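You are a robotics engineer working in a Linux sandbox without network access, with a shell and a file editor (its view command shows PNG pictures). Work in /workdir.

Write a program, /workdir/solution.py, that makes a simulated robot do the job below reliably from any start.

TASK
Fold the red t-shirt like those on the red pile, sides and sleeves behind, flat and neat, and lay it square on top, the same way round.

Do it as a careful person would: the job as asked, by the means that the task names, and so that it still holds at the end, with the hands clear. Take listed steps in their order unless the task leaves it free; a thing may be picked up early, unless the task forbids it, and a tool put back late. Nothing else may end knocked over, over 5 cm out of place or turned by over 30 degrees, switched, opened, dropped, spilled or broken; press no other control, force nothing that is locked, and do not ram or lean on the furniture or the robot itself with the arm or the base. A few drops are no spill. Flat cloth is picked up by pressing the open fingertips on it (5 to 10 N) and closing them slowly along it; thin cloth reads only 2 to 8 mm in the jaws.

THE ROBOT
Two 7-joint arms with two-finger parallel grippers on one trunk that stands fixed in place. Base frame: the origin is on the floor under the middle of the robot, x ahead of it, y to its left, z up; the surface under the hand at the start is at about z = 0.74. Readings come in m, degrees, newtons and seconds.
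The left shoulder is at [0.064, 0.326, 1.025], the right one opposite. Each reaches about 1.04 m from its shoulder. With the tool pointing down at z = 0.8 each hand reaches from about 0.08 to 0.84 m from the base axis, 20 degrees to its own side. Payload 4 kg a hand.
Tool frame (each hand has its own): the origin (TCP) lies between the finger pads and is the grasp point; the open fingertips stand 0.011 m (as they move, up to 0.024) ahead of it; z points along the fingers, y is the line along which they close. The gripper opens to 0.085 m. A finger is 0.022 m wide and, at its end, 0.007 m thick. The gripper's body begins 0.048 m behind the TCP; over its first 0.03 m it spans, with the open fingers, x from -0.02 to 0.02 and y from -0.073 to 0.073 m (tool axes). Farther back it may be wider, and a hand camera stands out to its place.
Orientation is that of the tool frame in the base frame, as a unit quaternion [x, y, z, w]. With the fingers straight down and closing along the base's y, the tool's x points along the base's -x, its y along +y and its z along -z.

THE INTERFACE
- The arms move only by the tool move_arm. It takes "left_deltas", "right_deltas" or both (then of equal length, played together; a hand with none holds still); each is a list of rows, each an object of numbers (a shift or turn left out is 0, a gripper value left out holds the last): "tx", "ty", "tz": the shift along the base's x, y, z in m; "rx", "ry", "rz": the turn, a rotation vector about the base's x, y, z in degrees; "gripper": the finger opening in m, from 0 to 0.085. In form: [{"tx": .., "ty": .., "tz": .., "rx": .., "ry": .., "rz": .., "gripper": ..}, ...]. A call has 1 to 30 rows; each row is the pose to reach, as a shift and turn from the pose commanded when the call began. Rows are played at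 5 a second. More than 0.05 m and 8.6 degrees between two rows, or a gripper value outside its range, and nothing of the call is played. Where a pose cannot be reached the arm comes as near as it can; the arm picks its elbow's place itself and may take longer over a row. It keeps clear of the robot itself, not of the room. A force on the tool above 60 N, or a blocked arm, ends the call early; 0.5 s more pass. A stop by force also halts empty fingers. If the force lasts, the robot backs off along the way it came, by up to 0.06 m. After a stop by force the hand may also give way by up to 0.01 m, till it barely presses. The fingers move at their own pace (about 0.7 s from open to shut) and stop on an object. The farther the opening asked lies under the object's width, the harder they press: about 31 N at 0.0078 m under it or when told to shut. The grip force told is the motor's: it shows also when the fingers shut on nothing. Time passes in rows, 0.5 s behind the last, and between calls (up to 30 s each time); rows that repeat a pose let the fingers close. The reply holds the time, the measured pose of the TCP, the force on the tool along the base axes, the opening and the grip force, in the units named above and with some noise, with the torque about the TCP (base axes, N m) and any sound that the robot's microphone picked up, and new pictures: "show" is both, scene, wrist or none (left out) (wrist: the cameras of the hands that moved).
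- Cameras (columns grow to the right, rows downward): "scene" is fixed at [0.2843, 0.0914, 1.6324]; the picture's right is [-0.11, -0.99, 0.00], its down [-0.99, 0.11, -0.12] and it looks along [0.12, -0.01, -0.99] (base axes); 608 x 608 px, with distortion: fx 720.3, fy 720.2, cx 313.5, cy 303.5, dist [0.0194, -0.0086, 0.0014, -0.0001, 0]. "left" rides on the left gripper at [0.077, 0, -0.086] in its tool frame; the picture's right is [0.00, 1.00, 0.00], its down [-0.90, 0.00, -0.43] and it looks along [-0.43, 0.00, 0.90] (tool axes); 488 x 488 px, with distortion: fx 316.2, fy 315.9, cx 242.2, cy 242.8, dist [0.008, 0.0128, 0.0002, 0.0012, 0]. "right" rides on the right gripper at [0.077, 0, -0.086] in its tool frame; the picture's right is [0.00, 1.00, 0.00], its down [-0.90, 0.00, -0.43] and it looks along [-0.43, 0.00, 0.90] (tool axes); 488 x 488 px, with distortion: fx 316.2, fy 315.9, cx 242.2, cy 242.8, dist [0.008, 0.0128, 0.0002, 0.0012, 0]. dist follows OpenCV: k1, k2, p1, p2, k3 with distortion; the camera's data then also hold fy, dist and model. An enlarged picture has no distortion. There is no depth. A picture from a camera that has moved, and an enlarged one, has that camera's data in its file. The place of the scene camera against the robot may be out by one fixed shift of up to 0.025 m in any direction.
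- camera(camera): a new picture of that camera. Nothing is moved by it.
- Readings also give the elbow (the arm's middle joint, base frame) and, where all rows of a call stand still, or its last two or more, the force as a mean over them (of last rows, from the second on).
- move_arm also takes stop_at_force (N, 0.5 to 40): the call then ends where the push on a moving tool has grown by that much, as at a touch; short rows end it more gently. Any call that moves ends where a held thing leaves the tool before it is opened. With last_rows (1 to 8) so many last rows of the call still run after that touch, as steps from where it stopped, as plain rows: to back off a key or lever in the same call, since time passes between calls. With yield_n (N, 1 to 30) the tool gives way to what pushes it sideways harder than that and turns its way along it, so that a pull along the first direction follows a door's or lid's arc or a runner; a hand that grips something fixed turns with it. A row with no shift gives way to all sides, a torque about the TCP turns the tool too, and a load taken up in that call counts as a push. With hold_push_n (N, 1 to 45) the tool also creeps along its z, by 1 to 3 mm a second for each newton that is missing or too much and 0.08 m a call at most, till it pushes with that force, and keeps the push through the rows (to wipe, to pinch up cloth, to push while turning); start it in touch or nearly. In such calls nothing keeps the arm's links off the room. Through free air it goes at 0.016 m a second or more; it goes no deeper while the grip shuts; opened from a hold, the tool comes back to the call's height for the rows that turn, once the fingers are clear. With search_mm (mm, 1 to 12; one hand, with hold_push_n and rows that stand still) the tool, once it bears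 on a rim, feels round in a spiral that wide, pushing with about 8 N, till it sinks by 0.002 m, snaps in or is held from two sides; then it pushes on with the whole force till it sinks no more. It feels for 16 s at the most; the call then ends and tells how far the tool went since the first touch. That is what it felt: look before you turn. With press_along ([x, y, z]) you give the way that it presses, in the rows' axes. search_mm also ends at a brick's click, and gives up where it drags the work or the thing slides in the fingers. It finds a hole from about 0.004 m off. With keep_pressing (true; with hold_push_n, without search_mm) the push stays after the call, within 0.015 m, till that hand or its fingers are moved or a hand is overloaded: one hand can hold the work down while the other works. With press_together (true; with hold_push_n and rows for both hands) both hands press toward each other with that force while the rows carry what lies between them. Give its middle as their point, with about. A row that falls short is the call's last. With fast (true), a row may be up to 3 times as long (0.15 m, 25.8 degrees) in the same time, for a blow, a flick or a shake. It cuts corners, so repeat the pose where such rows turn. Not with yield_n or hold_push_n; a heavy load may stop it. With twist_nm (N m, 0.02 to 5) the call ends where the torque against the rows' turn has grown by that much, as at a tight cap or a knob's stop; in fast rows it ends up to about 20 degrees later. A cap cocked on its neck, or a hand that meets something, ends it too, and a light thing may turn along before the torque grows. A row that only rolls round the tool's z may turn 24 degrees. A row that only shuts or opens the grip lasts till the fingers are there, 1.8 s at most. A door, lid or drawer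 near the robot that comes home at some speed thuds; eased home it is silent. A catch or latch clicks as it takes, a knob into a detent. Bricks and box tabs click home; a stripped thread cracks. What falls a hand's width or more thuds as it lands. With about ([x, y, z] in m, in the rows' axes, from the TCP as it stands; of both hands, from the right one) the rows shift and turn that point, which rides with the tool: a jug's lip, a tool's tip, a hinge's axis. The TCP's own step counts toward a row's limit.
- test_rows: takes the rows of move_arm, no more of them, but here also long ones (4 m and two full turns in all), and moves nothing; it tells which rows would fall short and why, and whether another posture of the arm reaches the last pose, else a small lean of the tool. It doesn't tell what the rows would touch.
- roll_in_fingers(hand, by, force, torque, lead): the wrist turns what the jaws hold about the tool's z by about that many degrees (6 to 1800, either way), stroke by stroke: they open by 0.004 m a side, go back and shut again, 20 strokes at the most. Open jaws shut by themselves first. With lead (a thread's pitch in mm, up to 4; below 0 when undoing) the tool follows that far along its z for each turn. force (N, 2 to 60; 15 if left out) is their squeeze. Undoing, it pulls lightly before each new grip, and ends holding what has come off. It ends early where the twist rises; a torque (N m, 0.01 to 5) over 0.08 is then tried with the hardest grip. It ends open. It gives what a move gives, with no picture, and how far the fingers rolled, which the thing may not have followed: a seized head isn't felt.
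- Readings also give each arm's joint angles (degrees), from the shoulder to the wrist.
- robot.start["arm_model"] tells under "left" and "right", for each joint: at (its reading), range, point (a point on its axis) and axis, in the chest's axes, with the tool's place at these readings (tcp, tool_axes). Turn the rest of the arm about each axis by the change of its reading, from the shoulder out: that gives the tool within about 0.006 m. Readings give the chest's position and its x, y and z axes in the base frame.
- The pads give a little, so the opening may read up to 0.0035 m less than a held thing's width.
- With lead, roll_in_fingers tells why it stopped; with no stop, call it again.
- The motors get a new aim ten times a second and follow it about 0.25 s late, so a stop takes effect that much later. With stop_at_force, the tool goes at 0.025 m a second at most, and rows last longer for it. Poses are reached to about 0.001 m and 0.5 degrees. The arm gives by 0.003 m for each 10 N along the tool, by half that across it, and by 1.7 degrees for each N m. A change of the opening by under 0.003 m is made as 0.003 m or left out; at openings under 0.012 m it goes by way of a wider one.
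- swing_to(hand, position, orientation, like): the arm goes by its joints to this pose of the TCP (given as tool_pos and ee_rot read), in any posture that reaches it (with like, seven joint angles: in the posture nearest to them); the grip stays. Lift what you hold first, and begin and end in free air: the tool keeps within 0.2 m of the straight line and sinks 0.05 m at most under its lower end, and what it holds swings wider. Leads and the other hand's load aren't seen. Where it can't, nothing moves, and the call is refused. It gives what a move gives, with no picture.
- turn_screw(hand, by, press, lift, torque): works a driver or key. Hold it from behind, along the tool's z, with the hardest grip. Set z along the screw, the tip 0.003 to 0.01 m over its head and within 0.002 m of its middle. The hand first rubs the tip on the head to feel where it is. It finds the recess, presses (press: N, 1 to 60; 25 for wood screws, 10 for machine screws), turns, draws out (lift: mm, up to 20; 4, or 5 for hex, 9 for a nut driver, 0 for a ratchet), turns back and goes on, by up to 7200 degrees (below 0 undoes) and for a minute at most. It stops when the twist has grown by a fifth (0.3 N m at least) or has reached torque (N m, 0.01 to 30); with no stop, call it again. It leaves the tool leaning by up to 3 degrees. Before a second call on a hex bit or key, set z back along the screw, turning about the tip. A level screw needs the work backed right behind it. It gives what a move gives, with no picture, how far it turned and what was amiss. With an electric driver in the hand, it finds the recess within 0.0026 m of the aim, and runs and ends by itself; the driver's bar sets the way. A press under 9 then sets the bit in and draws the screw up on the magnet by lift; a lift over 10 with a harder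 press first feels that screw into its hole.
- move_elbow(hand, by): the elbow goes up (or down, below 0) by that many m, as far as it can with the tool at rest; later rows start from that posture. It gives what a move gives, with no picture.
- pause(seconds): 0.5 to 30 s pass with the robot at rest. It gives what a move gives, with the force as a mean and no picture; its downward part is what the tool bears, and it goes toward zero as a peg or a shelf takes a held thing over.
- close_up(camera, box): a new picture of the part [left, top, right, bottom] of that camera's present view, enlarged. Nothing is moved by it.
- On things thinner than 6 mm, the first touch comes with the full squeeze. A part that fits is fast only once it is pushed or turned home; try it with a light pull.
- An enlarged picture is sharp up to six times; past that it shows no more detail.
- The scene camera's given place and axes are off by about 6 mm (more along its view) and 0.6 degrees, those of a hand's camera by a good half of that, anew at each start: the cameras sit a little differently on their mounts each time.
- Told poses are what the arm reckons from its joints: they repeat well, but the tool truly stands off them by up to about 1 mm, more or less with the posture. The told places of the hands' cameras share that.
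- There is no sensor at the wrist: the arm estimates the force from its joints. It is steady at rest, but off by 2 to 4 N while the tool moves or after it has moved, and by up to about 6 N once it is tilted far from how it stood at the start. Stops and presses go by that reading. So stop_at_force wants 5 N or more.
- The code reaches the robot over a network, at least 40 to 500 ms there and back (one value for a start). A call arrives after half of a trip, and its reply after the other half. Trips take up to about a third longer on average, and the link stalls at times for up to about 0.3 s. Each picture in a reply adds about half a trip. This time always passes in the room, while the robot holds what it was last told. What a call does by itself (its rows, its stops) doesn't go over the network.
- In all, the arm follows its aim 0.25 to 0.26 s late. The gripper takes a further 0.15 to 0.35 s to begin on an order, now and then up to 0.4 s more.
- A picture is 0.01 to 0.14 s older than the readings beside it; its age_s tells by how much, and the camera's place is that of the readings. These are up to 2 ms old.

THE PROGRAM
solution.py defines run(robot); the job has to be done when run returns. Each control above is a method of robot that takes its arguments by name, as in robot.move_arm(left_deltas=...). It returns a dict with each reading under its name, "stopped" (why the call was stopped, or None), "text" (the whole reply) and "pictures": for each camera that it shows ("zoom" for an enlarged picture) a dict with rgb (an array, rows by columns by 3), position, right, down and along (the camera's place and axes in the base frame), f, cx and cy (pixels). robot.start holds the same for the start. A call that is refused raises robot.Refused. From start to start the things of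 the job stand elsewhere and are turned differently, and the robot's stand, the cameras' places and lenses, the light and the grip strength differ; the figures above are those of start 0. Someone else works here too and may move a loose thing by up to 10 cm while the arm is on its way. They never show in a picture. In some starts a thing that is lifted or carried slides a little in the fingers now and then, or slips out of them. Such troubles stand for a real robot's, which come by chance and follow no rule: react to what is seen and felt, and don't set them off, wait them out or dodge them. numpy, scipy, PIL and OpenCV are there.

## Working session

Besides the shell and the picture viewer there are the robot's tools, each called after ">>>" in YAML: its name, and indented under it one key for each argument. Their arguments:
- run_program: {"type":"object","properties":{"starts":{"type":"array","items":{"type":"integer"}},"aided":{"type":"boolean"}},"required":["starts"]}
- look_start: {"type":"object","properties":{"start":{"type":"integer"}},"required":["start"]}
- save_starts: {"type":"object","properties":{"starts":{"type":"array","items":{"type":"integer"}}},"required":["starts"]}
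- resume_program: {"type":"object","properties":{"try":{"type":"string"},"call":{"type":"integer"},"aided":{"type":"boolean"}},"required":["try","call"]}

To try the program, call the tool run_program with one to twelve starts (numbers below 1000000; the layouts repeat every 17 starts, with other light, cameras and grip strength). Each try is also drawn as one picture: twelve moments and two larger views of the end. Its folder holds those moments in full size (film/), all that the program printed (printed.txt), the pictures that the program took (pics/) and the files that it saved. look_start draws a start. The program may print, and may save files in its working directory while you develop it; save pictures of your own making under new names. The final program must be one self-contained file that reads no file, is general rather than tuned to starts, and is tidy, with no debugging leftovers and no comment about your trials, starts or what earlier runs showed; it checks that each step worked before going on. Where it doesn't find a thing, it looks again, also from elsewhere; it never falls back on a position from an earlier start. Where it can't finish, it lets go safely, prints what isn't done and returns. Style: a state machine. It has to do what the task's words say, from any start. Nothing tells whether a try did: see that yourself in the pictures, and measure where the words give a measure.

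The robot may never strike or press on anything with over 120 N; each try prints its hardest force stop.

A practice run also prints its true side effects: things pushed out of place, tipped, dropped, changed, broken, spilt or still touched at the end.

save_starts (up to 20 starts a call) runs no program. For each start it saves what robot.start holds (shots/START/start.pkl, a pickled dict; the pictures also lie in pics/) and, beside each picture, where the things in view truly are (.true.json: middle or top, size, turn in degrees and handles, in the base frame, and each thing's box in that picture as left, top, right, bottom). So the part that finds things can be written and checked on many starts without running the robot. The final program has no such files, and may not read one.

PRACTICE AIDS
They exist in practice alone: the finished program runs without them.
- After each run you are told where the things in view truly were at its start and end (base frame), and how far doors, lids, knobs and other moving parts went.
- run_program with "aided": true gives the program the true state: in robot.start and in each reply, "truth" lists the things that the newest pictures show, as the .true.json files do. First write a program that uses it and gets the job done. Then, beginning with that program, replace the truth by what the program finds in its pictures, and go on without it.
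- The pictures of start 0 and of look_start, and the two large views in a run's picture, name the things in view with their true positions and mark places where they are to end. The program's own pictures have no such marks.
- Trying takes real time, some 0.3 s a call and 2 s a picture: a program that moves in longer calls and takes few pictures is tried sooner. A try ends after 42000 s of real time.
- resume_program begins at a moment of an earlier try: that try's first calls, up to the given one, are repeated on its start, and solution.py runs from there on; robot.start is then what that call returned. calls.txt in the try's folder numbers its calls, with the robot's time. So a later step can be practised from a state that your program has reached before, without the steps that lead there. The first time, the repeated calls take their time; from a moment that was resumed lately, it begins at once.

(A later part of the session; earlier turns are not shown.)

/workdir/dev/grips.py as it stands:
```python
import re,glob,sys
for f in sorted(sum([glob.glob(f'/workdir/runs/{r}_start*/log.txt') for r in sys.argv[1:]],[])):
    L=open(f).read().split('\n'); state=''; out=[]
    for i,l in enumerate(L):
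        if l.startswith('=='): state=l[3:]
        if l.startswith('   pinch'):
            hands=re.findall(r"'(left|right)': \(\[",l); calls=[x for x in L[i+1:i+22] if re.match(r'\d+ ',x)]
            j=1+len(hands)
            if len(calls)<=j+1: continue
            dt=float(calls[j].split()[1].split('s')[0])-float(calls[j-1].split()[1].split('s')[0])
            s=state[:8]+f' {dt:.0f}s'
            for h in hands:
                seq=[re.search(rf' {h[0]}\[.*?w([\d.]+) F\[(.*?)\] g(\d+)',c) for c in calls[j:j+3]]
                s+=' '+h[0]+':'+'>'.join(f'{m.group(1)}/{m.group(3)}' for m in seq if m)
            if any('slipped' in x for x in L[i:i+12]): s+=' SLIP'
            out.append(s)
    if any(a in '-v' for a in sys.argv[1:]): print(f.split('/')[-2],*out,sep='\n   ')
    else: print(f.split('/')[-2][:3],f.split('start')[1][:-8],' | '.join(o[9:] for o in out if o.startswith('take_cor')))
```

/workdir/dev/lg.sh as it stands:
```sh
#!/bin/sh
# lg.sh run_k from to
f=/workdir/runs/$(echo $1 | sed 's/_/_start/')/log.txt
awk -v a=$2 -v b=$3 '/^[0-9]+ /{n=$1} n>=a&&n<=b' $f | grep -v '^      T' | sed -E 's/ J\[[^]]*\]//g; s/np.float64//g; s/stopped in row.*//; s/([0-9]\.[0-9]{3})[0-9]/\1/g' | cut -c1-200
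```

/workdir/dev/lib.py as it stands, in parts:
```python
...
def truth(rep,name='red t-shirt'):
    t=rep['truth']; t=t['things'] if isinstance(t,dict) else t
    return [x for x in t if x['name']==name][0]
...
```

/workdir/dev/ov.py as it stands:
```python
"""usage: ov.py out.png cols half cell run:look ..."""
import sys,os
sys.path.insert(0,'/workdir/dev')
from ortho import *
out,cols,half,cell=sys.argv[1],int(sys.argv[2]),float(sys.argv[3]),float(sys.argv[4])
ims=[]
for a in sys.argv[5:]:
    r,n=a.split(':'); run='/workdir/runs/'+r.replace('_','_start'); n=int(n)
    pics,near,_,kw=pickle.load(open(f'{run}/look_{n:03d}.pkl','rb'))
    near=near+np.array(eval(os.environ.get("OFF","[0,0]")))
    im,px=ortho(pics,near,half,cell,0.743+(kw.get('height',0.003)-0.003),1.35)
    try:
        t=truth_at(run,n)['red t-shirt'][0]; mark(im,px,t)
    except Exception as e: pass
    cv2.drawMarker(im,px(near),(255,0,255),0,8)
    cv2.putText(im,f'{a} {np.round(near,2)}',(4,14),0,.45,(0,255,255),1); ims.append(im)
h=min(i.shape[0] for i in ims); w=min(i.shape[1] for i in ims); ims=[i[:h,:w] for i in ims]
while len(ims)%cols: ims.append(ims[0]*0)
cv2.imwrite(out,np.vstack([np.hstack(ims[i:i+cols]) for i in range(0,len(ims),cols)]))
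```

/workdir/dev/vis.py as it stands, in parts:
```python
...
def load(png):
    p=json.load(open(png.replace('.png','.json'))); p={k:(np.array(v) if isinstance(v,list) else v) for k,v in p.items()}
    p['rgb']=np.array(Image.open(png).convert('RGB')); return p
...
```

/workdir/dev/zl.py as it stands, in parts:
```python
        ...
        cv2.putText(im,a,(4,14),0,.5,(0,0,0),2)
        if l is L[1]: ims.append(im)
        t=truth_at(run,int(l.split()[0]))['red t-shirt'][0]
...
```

```bash
cd /workdir; A=""; for k in 3 7 12 5 8 16 1 4; do n=$(awk '/^[0-9]+ /{n=$1} /sides \[/{if($NF>0.15){print n; exit}}' runs/016_start$k/log.txt); A="$A 016_$k:$n"; done; echo $A; python3 dev/ov.py o.png 4 0.48 0.0025 $A; dev/lg.sh 016_3 9 20 | grep -v tension
```

```text
016_3:22 016_7:27 016_12:22 016_5:22 016_8:22 016_16:22 016_1:40 016_4:41
9 30.8s/370 move8 l[0.279,0.018,0.766] w2.6 F[0.4,-1.0,5.6] g39 
== take_opposite
10 34.8s/592 move15 l[0.477,-0.095,1.555] w2.3 F[1.9,3.3,-2.6] g38 
11 38.1s/744 move13 l[0.494,0.431,1.039] w2.3 F[0.1,-0.4,1.6] g38 
12 40.3s/847 move6 r[0.489,-0.007,1.069] w85.1 F[0.2,-0.6,-1.3] g0 
13 42.0s/920 move4 r[0.552,-0.165,0.880] w85.1 F[0.3,0.9,-0.7] g0 
   pinch {'right': ([0.553, -0.142], 102)} {'thick': 0.004}
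14 44.3s/1015 move2 r[0.551,-0.142,0.779] w40.3 F[2.4,0.2,1.3] g0 
15 46.0s/1087 move6F r[0.554,-0.141,0.764] w39.9 F[0.0,-1.1,4.1] g0 
16 49.5s/1239 move8 r[0.554,-0.141,0.766] w4.3 F[0.8,0.0,6.5] g39 
== lay_diagonal
   lane (-1, 0.68, 0.56, 0.76) [0.298 0.178] 4 travel 0.55
17 52.6s/1374 move9 l[0.809,0.510,1.293] w2.3 F[1.2,0.1,1.4] g38 r[0.851,-0.075,1.290] w4.0 F[-0.8,0.0,-0.3] g39 
18 55.3s/1487 move5F l[0.805,0.555,1.292] w2.3 F[2.4,-0.9,1.3] g38 r[0.858,-0.121,1.290] w4.0 F[0.2,-0.9,0.1] g39 
19 60.2s/1758 move14 l[0.272,0.507,0.810] w2.3 F[1.4,-0.1,0.8] g38 r[0.323,-0.151,0.811] w4.0 F[0.9,0.1,-1.0] g39 
20 62.5s/1888 move6 l[0.272,0.507,0.910] w35.6 F[0.9,-0.8,2.1] g0 r[0.323,-0.151,0.909] w34.7 F[-0.1,-0.8,-0.5] g0 
== inspect
```

View /workdir/o.png

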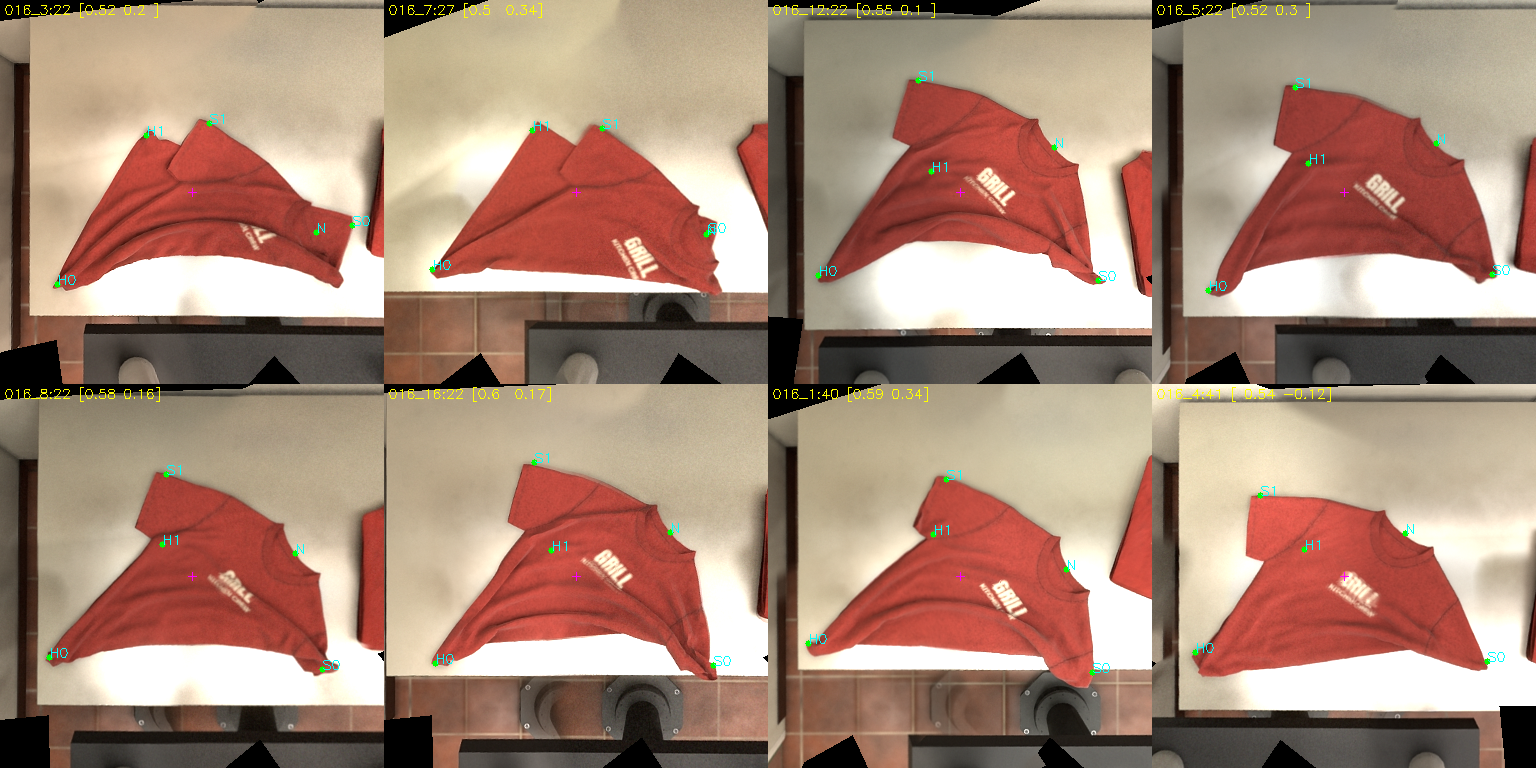

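```bash
cd /workdir; ls runs/016_start7/look* runs/016_start3/look* runs/016_start12/look* | sed 's/.*start//' | tr '\n' ' '; python3 dev/ov.py o.png 4 0.2 0.001 016_3:12 016_7:17 016_12:12 016_5:12 016_8:12 016_16:12 016_11:12 016_9:13; for k in 3 7; do python3 - <<E
import pickle
T=pickle.load(open('/workdir/runs/016_start$k/truth.pkl','rb'))
for n,t in T:
    for x in t:
        if x['name']=='red t-shirt' and (10<=n<=12 if $k==3 else 15<=n<=17): print(n,x['neck'],x['own_corners'])
E
done
```

```text
12/look_006.pkl 12/look_012.pkl 12/look_013.pkl 12/look_022.pkl 12/look_032.pkl 3/look_006.pkl 3/look_012.pkl 3/look_013.pkl 3/look_022.pkl 3/look_031.pkl 3/look_032.pkl 3/look_038.pkl 3/look_039.pkl 7/look_010.pkl 7/look_017.pkl 7/look_018.pkl 7/look_027.pkl 7/look_036.pkl 10 [0.557, -0.128, 0.869] [[0.494, -0.103, 1.543], [0.533, -0.067, 1.119], [0.492, -0.079, 0.789], [0.52, -0.116, 1.018]]
11 [0.493, -0.044, 0.742] [[0.495, 0.439, 1.017], [0.532, 0.299, 0.742], [0.391, -0.113, 0.744], [0.511, 0.083, 0.744]]
12 [0.493, -0.044, 0.742] [[0.495, 0.439, 1.018], [0.532, 0.299, 0.742], [0.391, -0.113, 0.744], [0.511, 0.083, 0.744]]
15 [0.513, 0.043, 0.865] [[0.408, 0.015, 1.545], [0.447, 0.074, 1.116], [0.423, -0.074, 0.784], [0.371, -0.046, 1.022]]
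16 [0.451, 0.041, 0.742] [[0.404, 0.557, 1.017], [0.469, 0.421, 0.742], [0.345, 0.042, 0.741], [0.361, 0.28, 0.741]]
17 [0.451, 0.041, 0.742] [[0.405, 0.557, 1.017], [0.469, 0.421, 0.742], [0.345, 0.042, 0.741], [0.361, 0.28, 0.741]]
```

View /workdir/o.png

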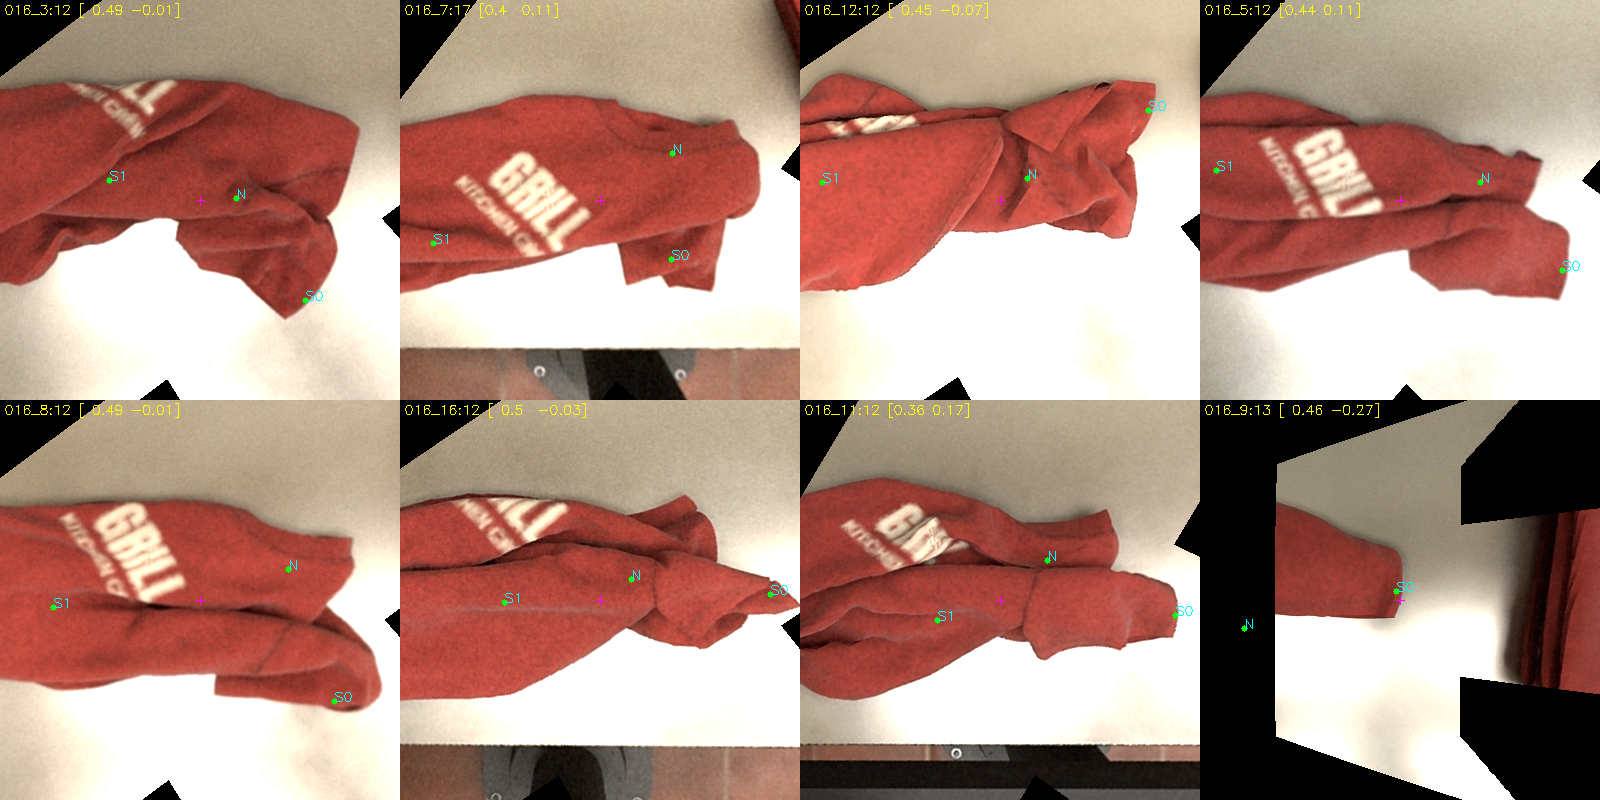

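```bash
cd /workdir; sed -i 's/        if l is L\[1\]: ims.append(im)/        if l is L[1]: ims.append(cv2.resize(im[0:520,130:650],(400,400),interpolation=cv2.INTER_AREA)); cv2.putText(ims[-1],a,(4,14),0,.5,(0,255,255),2)/; s/^        print(.     corners.*//' dev/zl.py; python3 dev/zl.py o.png 4 016_5 016_9 016_8 016_10 016_2 016_11 016_16 014_11 | awk 'NR%2==1' | cut -c1-200; for k in 5 9 8 10 2 11 16; do echo $k $(grep -E '^   half -?[0-9]' runs/016_start$k/log.txt | tail -1); done; python3 dev/grips.py 016 -v | grep -E 'start|take_sid' | tr '\n' ' '
```

```text
016_5 L [ 0.088 -0.137] R [-0.166 -0.181] [(0.122, -0.147, 0.247), (0.109, -0.028, 0.013), (0.049, 0.027, 0.001), (0.034, -0.137, 0.134), (0.169, -0.166, 0.189)]
016_9 L [ 0.075 -0.135] R [-0.171 -0.18 ] [(0.06, -0.166, 0.268), (0.122, -0.02, 0.014), (0.05, 0.037, 0.001), (0.079, -0.16, 0.253), (0.162, -0.176, 0.171)]
016_8 L [ 0.075 -0.126] R [-0.164 -0.201] [(0.11, -0.138, 0.228), (0.107, -0.031, 0.026), (0.038, 0.017, 0.006), (0.031, -0.135, 0.132), (0.165, -0.123, 0.183)]
016_10 L [ 0.085 -0.125] R [-0.158 -0.203] [(0.138, -0.128, 0.234), (0.112, -0.036, 0.017), (0.033, -0.002, 0.001), (0.036, -0.164, 0.116), (0.163, -0.166, 0.168)]
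016_2 L [ 0.082 -0.125] R [-0.159 -0.203] [(0.105, -0.143, 0.216), (0.119, -0.042, 0.014), (0.032, 0.023, 0.002), (0.038, -0.149, 0.131), (0.166, -0.16, 0.171)]
016_11 L [ 0.068 -0.125] R [-0.156 -0.223] [(0.112, -0.11, 0.252), (0.098, -0.035, 0.026), (0.035, 0.041, 0.002), (0.045, -0.125, 0.14), (0.16, -0.133, 0.174)]
016_16 L [ 0.06  -0.121] R [-0.158 -0.223] [(0.104, -0.104, 0.222), (0.136, -0.065, 0.016), (0.052, 0.025, 0.003), (0.047, -0.1, 0.148), (0.147, -0.156, 0.189)]
014_11 L [ 0.123 -0.145] R [-0.167 -0.145] [(0.111, -0.155, 0.187), (0.096, -0.021, 0.009), (0.068, 0.033, 0.001), (0.047, -0.123, 0.097), (0.182, -0.152, 0.188)]
5 half 29 0.004 0.0011 [ 0.372 -0.001] [0.316 0.333 0.365 0.372 0.333 0.307] [0.23 0.221]
9 half 21 0.002 0.0007 [ 0.372 -0.011] [0.287 0.329 0.37 0.373 0.336 0.309] [0.203 0.242]
8 half 25 0.009 0.0007 [ 0.353 -0.011] [0.299 0.32 0.344 0.355 0.322 0.294] [0.231 0.242]
10 half 22 0.001 0.0008 [ 0.35 -0.017] [0.318 0.321 0.349 0.35 0.32 0.295] [0.231 0.242]
2 half 92 0.006 0.0009 [ 0.346 -0.022] [0.302 0.321 0.349 0.338 0.31 0.301] [0.223 0.247]
11 half 31 0.006 0.0012 [ 0.362 -0.01 ] [0.308 0.324 0.355 0.364 0.326 0.3 ] [0.214 0.233]
16 half 19 0.005 0.0007 [ 0.36 -0.017] [0.303 0.323 0.355 0.358 0.327 0.302] [0.235 0.24 ]
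016_start1 016_start10    take_sid 9s l:7.6/20>7.2/19>7.2/18 r:7.6/9>6.8/7>6.8/7 016_start11    take_sid 13s l:7.3/19>6.7/18>6.7/18 r:6.7/10>6.4/9>6.4/8 016_start12 016_start16    take_sid 13s l:8.4/28>8.0/27 r:5.6/4>5.6/4>5.6/4 016_start2    take_sid 9s l:8.7/8>8.5/6>8.5/5 r:6.9/6>4.4/36>4.4/36 016_start3 016_start4 016_start5    take_sid 9s l:6.7/23>6.7/22>6.7/22 r:6.7/12>6.5/11>6.5/11 016_start7 016_start8    take_sid 10s l:6.8/29>6.5/28>6.5/28 r:6.5/16>6.5/15>6.5/15 016_start9    take_sid 9s l:6.4/23>35.2/0 r:4.5/4>4.5/4>35.5/0    take_sid 10s l:10.9/28>10.4/26>9.9/26 r:6.1/6>3.5/28>3.5/29 
```

View /workdir/o.png

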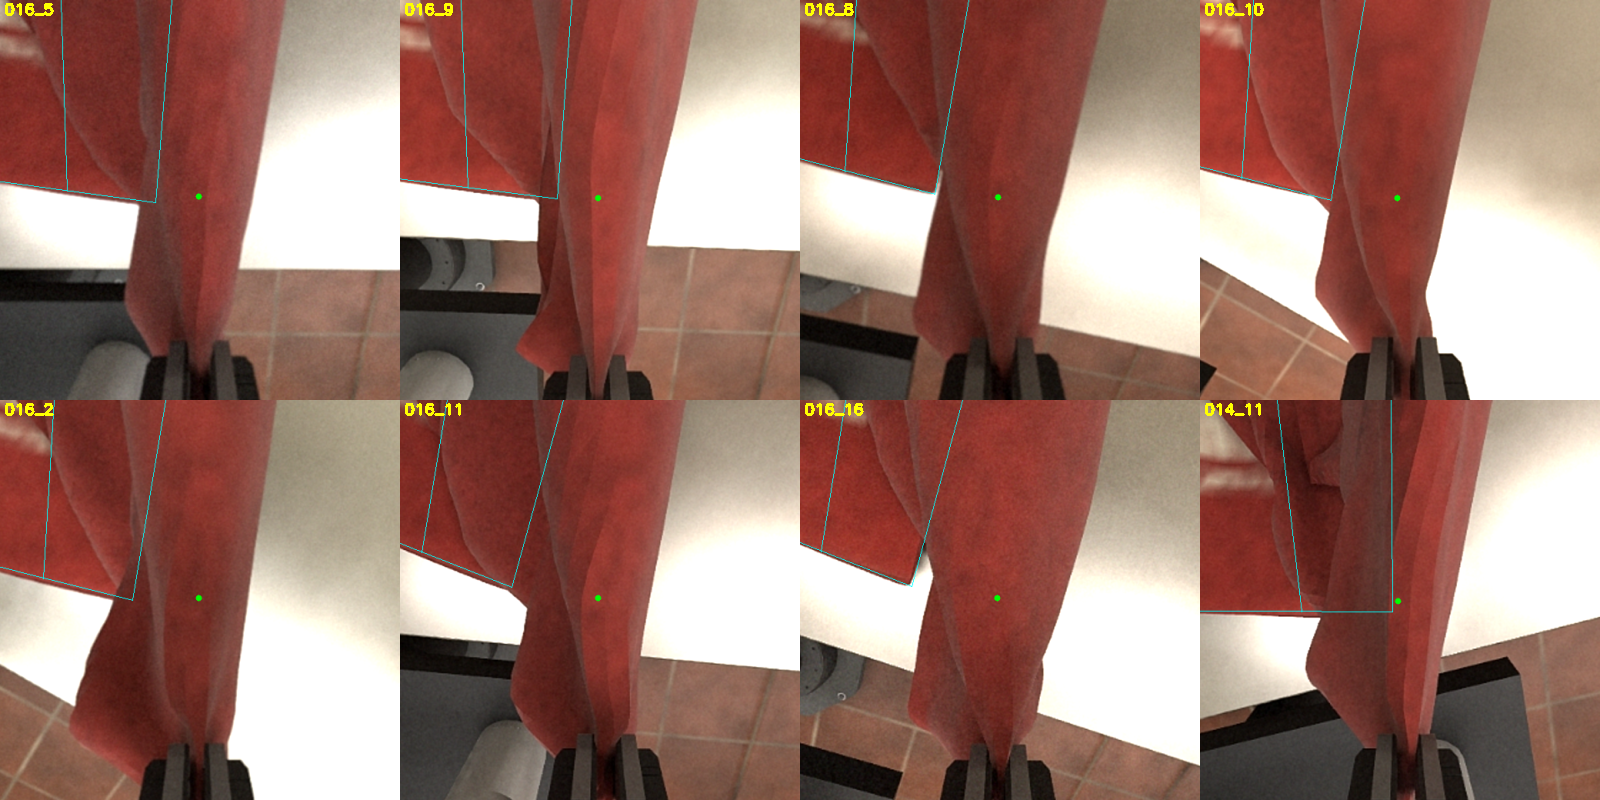

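```bash
cd /workdir; wc -l src/*.py dev/*.py; cat src/a_head.py src/b_arms.py
```

```text
    60 src/a_head.py
   244 src/b_arms.py
   386 src/c_see.py
   285 src/d_cell.py
   394 src/e_job.py
    17 dev/cfg.py
    59 dev/cfg_dry.py
    17 dev/cfg_main.py
    16 dev/col.py
    11 dev/e1.py
    26 dev/e2.py
    16 dev/e3.py
   119 dev/fake.py
    29 dev/fit.py
    11 dev/grid.py
    18 dev/grips.py
    13 dev/hf.py
    43 dev/hm.py
     9 dev/layouts.py
    67 dev/lib.py
     3 dev/matplotlib_free.py
    12 dev/mont.py
    22 dev/ortho.py
    19 dev/ov.py
    29 dev/pk.py
    27 dev/skel.py
  1290 dev/solution_010.py
  1393 dev/solution_014.py
  1490 dev/solution_016.py
    17 dev/sv.py
    17 dev/t2.py
    11 dev/t_h2.py
    12 dev/t_heap.py
    13 dev/t_pile.py
    17 dev/t_table.py
    20 dev/vis.py
   104 dev/wrap.py
    22 dev/zl.py
  6358 total
"""Unfolds a crumpled t-shirt, folds it like those on the pile and lays it on top."""
import cv2
import numpy as np
from scipy import ndimage, optimize
from scipy.spatial.transform import Rotation

HANDS = ("left", "right")
OPEN = 0.085
CLEAR = 0.125
FINGERS_DOWN = Rotation.from_quat([0, 1, 0, 0])


class Setback(Exception):
    """A step did not work; the state machine looks again and goes on from what it sees."""


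class Missed(Setback):
    """A pinch got no cloth; nothing was lifted, so the step can be tried again."""


class Stuck(Setback):
    """An arm did not get where it was sent."""


class GiveUp(Exception):
    """The job cannot be finished."""


def norm(v):
    return np.linalg.norm(v, axis=-1)


def unit(v):
    v = np.asarray(v, float)
    return v / max(norm(v), 1e-9)


def heading(v):
    return float(np.degrees(np.arctan2(v[1], v[0])))


def toward(degrees):
    return np.array([np.cos(np.radians(degrees)), np.sin(np.radians(degrees))])


def left_of(v):
    return np.array([-v[1], v[0]])


def wrap(degrees, period=360.0):
    return (degrees + period / 2) % period - period / 2


def at(xy, z):
    return np.array([xy[0], xy[1], z], float)


def other(hand):
    return HANDS[hand == "left"]


# ---------------------------------------------------------------- moving

def finger_reach(opening):
    """How far the fingertips stand ahead of the TCP: they swing forward as they close."""
    return np.sqrt(0.0578 ** 2 - (opening / 2 - 0.0054) ** 2) - 0.0333


def pointing(tilts):
    """The directions of fingers that are tilted by so many degrees toward x and y."""
    angle = np.radians(norm(tilts))
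    return np.column_stack([np.radians(tilts) * np.sinc(angle / np.pi)[:, None], -np.cos(angle)])


class Pose:
    """A place for the TCP. `yaw` turns the hand about its fingers (at 180 they close along y,
    with the camera on the far side); `lean` tilts the fingers away from the shoulder and
    `tilt` toward a direction on the table, in degrees."""

    def __init__(self, pos, yaw=None, grip=None, lean=0.0, tilt=(0.0, 0.0)):
        self.pos = np.array(pos, float)
        self.yaw, self.grip, self.lean = yaw, grip, lean
        self.tilt = np.array(tilt, float)

    def but(self, **changes):
        return Pose(**{**vars(self), **changes})

    def raised(self, by):
        return self.but(pos=self.pos + [0, 0, by])

    def blend(self, goal, t):
        def mix(a, b):
            return a + (b - a) * t
        return Pose(mix(self.pos, goal.pos), mix(self.yaw, goal.yaw), goal.grip,
                    mix(self.lean, goal.lean), mix(self.tilt, goal.tilt))


class Arm:
    """What one arm can reach, and how its hand has to lean to get there."""

    def __init__(self, model, chest):
        points = np.array(model["point"])
        self.shoulder = np.array([*points[0][:2], points[1][2]]) + chest
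        self.upper = norm(points[3] - points[1])
        self.fore = norm(points[5] - points[3])
        self.hand = norm(np.array(model["tcp"]) - points[5])

    def radius(self, xy):
        return norm(np.asarray(xy)[..., :2] - self.shoulder[:2])

    def azimuth(self, xy):
        return heading(np.asarray(xy)[:2] - self.shoulder[:2])

    def spare(self, pos):
        """How much farther the stretched arm could reach."""
        return self.upper + self.fore + self.hand - 0.025 - norm(np.asarray(pos) - self.shoulder)

    def strain(self, pos, tilts):
        """How far elbow and wrist would be beyond their easy ranges with each of these tilts."""
        fingers = pointing(tilts)
        wrist = pos - self.shoulder - self.hand * fingers
        out, span = norm(wrist[:, :2]) + 1e-9, norm(wrist)
        cosine = (span ** 2 + self.fore ** 2 - self.upper ** 2) / (2 * span * self.fore)
        slope = np.arctan2(wrist[:, 2], out) - np.arccos(np.clip(cosine, -1, 1))
        forearm = np.column_stack([wrist[:, :2] * (np.cos(slope) / out)[:, None], np.sin(slope)])
        bend = np.degrees(np.arccos(np.clip((forearm * fingers).sum(1), -1, 1)))
        return np.maximum.reduce([span - (self.upper + self.fore - 0.018), 0.275 - span, (bend - 106) / 300, 0 * span])

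    def easy_tilt(self, pose):
        """The pose's tilt, leant in or out as far as the arm needs."""
        extra = np.arange(-60, 135, 0.25)
        tilts = pose.tilt + (pose.lean + extra)[:, None] * toward(self.azimuth(pose.pos))
        return tilts[np.argmin(self.strain(pose.pos, tilts) + 1e-6 * np.abs(extra))]

    def orientation(self, pose):
        tilt = np.radians(self.easy_tilt(pose))
        return (Rotation.from_rotvec([tilt[1], -tilt[0], 0])
                * Rotation.from_euler("z", pose.yaw, degrees=True) * FINGERS_DOWN)

    def fingertips(self, pose):
        """From the TCP to the place where the shut fingers hold cloth."""
        return self.orientation(pose).apply([0, 0, 0.018])

    def skeleton(self, pose):
        """Points along the arm, with its elbow up, and at the hand's camera."""
        turn = self.orientation(pose)
        wrist, palm, camera = pose.pos + turn.apply([[0, 0, -self.hand], [0, 0, -0.06], [0.06, 0, -0.1]])
        span, way = norm(wrist - self.shoulder), unit(wrist - self.shoulder)
        foot = min((span ** 2 + self.upper ** 2 - self.fore ** 2) / (2 * span), self.upper)
        elbow = self.shoulder + foot * way + np.sqrt(self.upper ** 2 - foot ** 2) * unit([0, 0, 1] - way[2] * way)
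        joints = self.shoulder, elbow, wrist, palm
        return np.vstack([np.linspace(a, b, 9) for a, b in zip(joints, joints[1:])] + [camera])

    def overlook(self, xy, z, level):
        """A pose at height z from which the hand's camera sees this place past the fingers."""
        out = toward(self.azimuth(xy))
        for radius in np.arange(max(self.radius(xy), 0.27), 0.24, -0.02):
            pos = at(self.shoulder[:2] + radius * out, z)
            lean = self.easy_tilt(Pose(pos)) @ out
            slant = np.degrees(np.arctan2(self.radius(xy) - radius - 0.04, z + 0.1 - level))
            if self.spare(pos) > 0.03 and lean <= slant + 16:
                break
        return Pose(pos, self.yaw_for(xy), OPEN, lean=max(lean, slant + 14))

    def yaw_for(self, xy, wish=None):
        """The yaw nearest to `wish` that the wrist allows there; by default the middle of its range."""
        middle = self.azimuth(xy) + 180
        return middle if wish is None else float(np.clip(wish, middle - 160, middle + 160))


class Arms:
    """Both arms, moved together through lists of poses."""

    def __init__(self, robot):
        self.robot = robot
        self.reading = dict(robot.start)
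        chest = np.array(robot.start["chest position"])
        self.arm = {h: Arm(robot.start["arm_model"][h], chest) for h in HANDS}
        self.pose = {}
        self.sent = {}

    def __getitem__(self, hand):
        return self.arm[hand]

    def pos(self, hand):
        return np.array(self.reading[hand + "_tool_pos"], float)

    def rot(self, hand):
        return Rotation.from_quat(self.reading[hand + "_ee_rot"])

    def width(self, hand):
        return self.reading[hand + "_width"]

    def force(self, hand):
        return np.array(self.reading[hand + "_contact_force"], float)

    def gap(self, poses):
        """How near the two arms come to each other in these poses."""
        left, right = (self.arm[hand].skeleton(poses[hand]) for hand in HANDS)
        return norm(left[:, None] - right).min()

    def grasp(self, hand):
        """Where on the table the cloth in this hand is held."""
        return (self.pose[hand].pos + self.arm[hand].fingertips(self.pose[hand]))[:2]

    def swing(self, hand, pose):
        """Goes to the pose with the elbow up and the wrist's joints near their middles."""
        turn = self.arm[hand].orientation(pose)
        like = [-self.arm[hand].azimuth(pose.pos), 0, 0, 65, 0, 95, 0]
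        self.reading.update(self.robot.swing_to(hand=hand, position=pose.pos.tolist(),
                                                orientation=turn.as_quat().tolist(), like=like))
        self.pose[hand] = pose.but(grip=self.width(hand))
        self.sent[hand] = (pose.pos, turn)

    def settle(self):
        """Brings up again the elbows that have drifted round to the side."""
        for hand in HANDS:
            if abs(self.reading[hand + "_joint angles"][2]) > 55:
                self.swing(hand, self.pose[hand])

    def _leg(self, starts, goals, step, turn):
        """Rows from one pose to the next, for all hands in step."""
        fine = np.linspace(0, 1, 25)
        need = np.zeros(len(fine) - 1)
        for hand, goal in goals.items():
            poses = [starts[hand].blend(goal, t) for t in fine]
            turns = Rotation.concatenate([self.arm[hand].orientation(p) for p in poses])
            angles = np.degrees((turns[1:] * turns[:-1].inv()).magnitude())
            shift = norm(goal.pos - starts[hand].pos) / len(need)
            need = np.maximum(need, np.maximum(angles / turn, shift / step))
        total = np.concatenate([[0], np.cumsum(need + 1e-9)])
        count = max(1, int(np.ceil(total[-1] - 1e-3)))
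        times = np.interp(np.linspace(0, total[-1], count + 1)[1:], total, fine)
        return [{h: starts[h].blend(goals[h], t) for h in goals} for t in times]

    def rows(self, ways, step, turn):
        now = {h: self.pose[h] for h in ways}
        rows = []
        for k in range(max(map(len, ways.values()))):
            goals = {}
            for hand, way in ways.items():
                goal = way[min(k, len(way) - 1)]
                goals[hand] = goal.but(yaw=now[hand].yaw if goal.yaw is None else goal.yaw,
                                       grip=now[hand].grip if goal.grip is None else goal.grip)
            rows += self._leg(now, goals, step[min(k, len(step) - 1)], turn)
            now = goals
        return rows

    def move(self, ways, step=0.048, turn=14, rest=0, **options):
        """Moves the hands through their poses, `step` m a row (one value, or one for each leg).
        Returns the reason if the call was stopped on the way, else None."""
        ways = {h: w if isinstance(w, list) else [w] for h, w in ways.items()}
        rows = self.rows(ways, np.atleast_1d(step), 6.5 if "stop_at_force" in options else turn)
        rows += [rows[-1]] * rest
        show = options.pop("show", "none")
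        for first in range(0, len(rows), 30):
            part = rows[first:first + 30]
            stop = self._play(part, show=show if first + 30 >= len(rows) else "none", **options)
            if stop:
                return stop
        return None

    def _play(self, rows, **options):
        deltas, fast = {}, False
        for hand in rows[0]:
            base_pos, base_turn = last_pos, last_turn = self.sent[hand]
            deltas[hand + "_deltas"] = []
            for pose in (row[hand] for row in rows):
                turn = self.arm[hand].orientation(pose)
                fast |= bool(norm(pose.pos - last_pos) > 0.0495
                             or np.degrees((turn * last_turn.inv()).magnitude()) > 8.4)
                last_pos, last_turn = pose.pos, turn
                values = [*(pose.pos - base_pos), *(turn * base_turn.inv()).as_rotvec(degrees=True),
                          np.clip(pose.grip, 0, OPEN)]
                deltas[hand + "_deltas"].append(
                    dict(zip(("tx", "ty", "tz", "rx", "ry", "rz", "gripper"), map(float, values))))
        if fast:
            options["fast"] = True
        reply = self.robot.move_arm(**deltas, **options)
        self.reading.update(reply)
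        stop = reply["stopped"]
        if not stop and any(norm(self.pos(hand) - pose.pos) > 0.035 for hand, pose in rows[-1].items()):
            stop = "a hand fell short"
        for hand, pose in rows[-1].items():
            if stop:
                turn = self.rot(hand).inv()
                pose = min([row[hand] for row in reversed(rows)] + [self.pose[hand]],
                           key=lambda p: norm(p.pos - self.pos(hand))
                           + 0.1 * (self.arm[hand].orientation(p) * turn).magnitude())
                pose = pose.but(pos=self.pos(hand))
            self.pose[hand] = pose
            loaded = norm(self.force(hand)) > 6 and not stop
            self.sent[hand] = ((pose.pos, self.arm[hand].orientation(pose)) if loaded
                               else (self.pos(hand), self.rot(hand)))
        return stop

    def pictures(self, hands):
        """The hand cameras' pictures of the last call, each with its gripper's opening."""
        shown = self.reading["pictures"]
        return [dict(shown[hand], opening=self.width(hand)) for hand in hands]

    def holds(self, hand):
        return 0.0008 < self.width(hand) < 0.03 and self.pose[hand].grip == 0
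```

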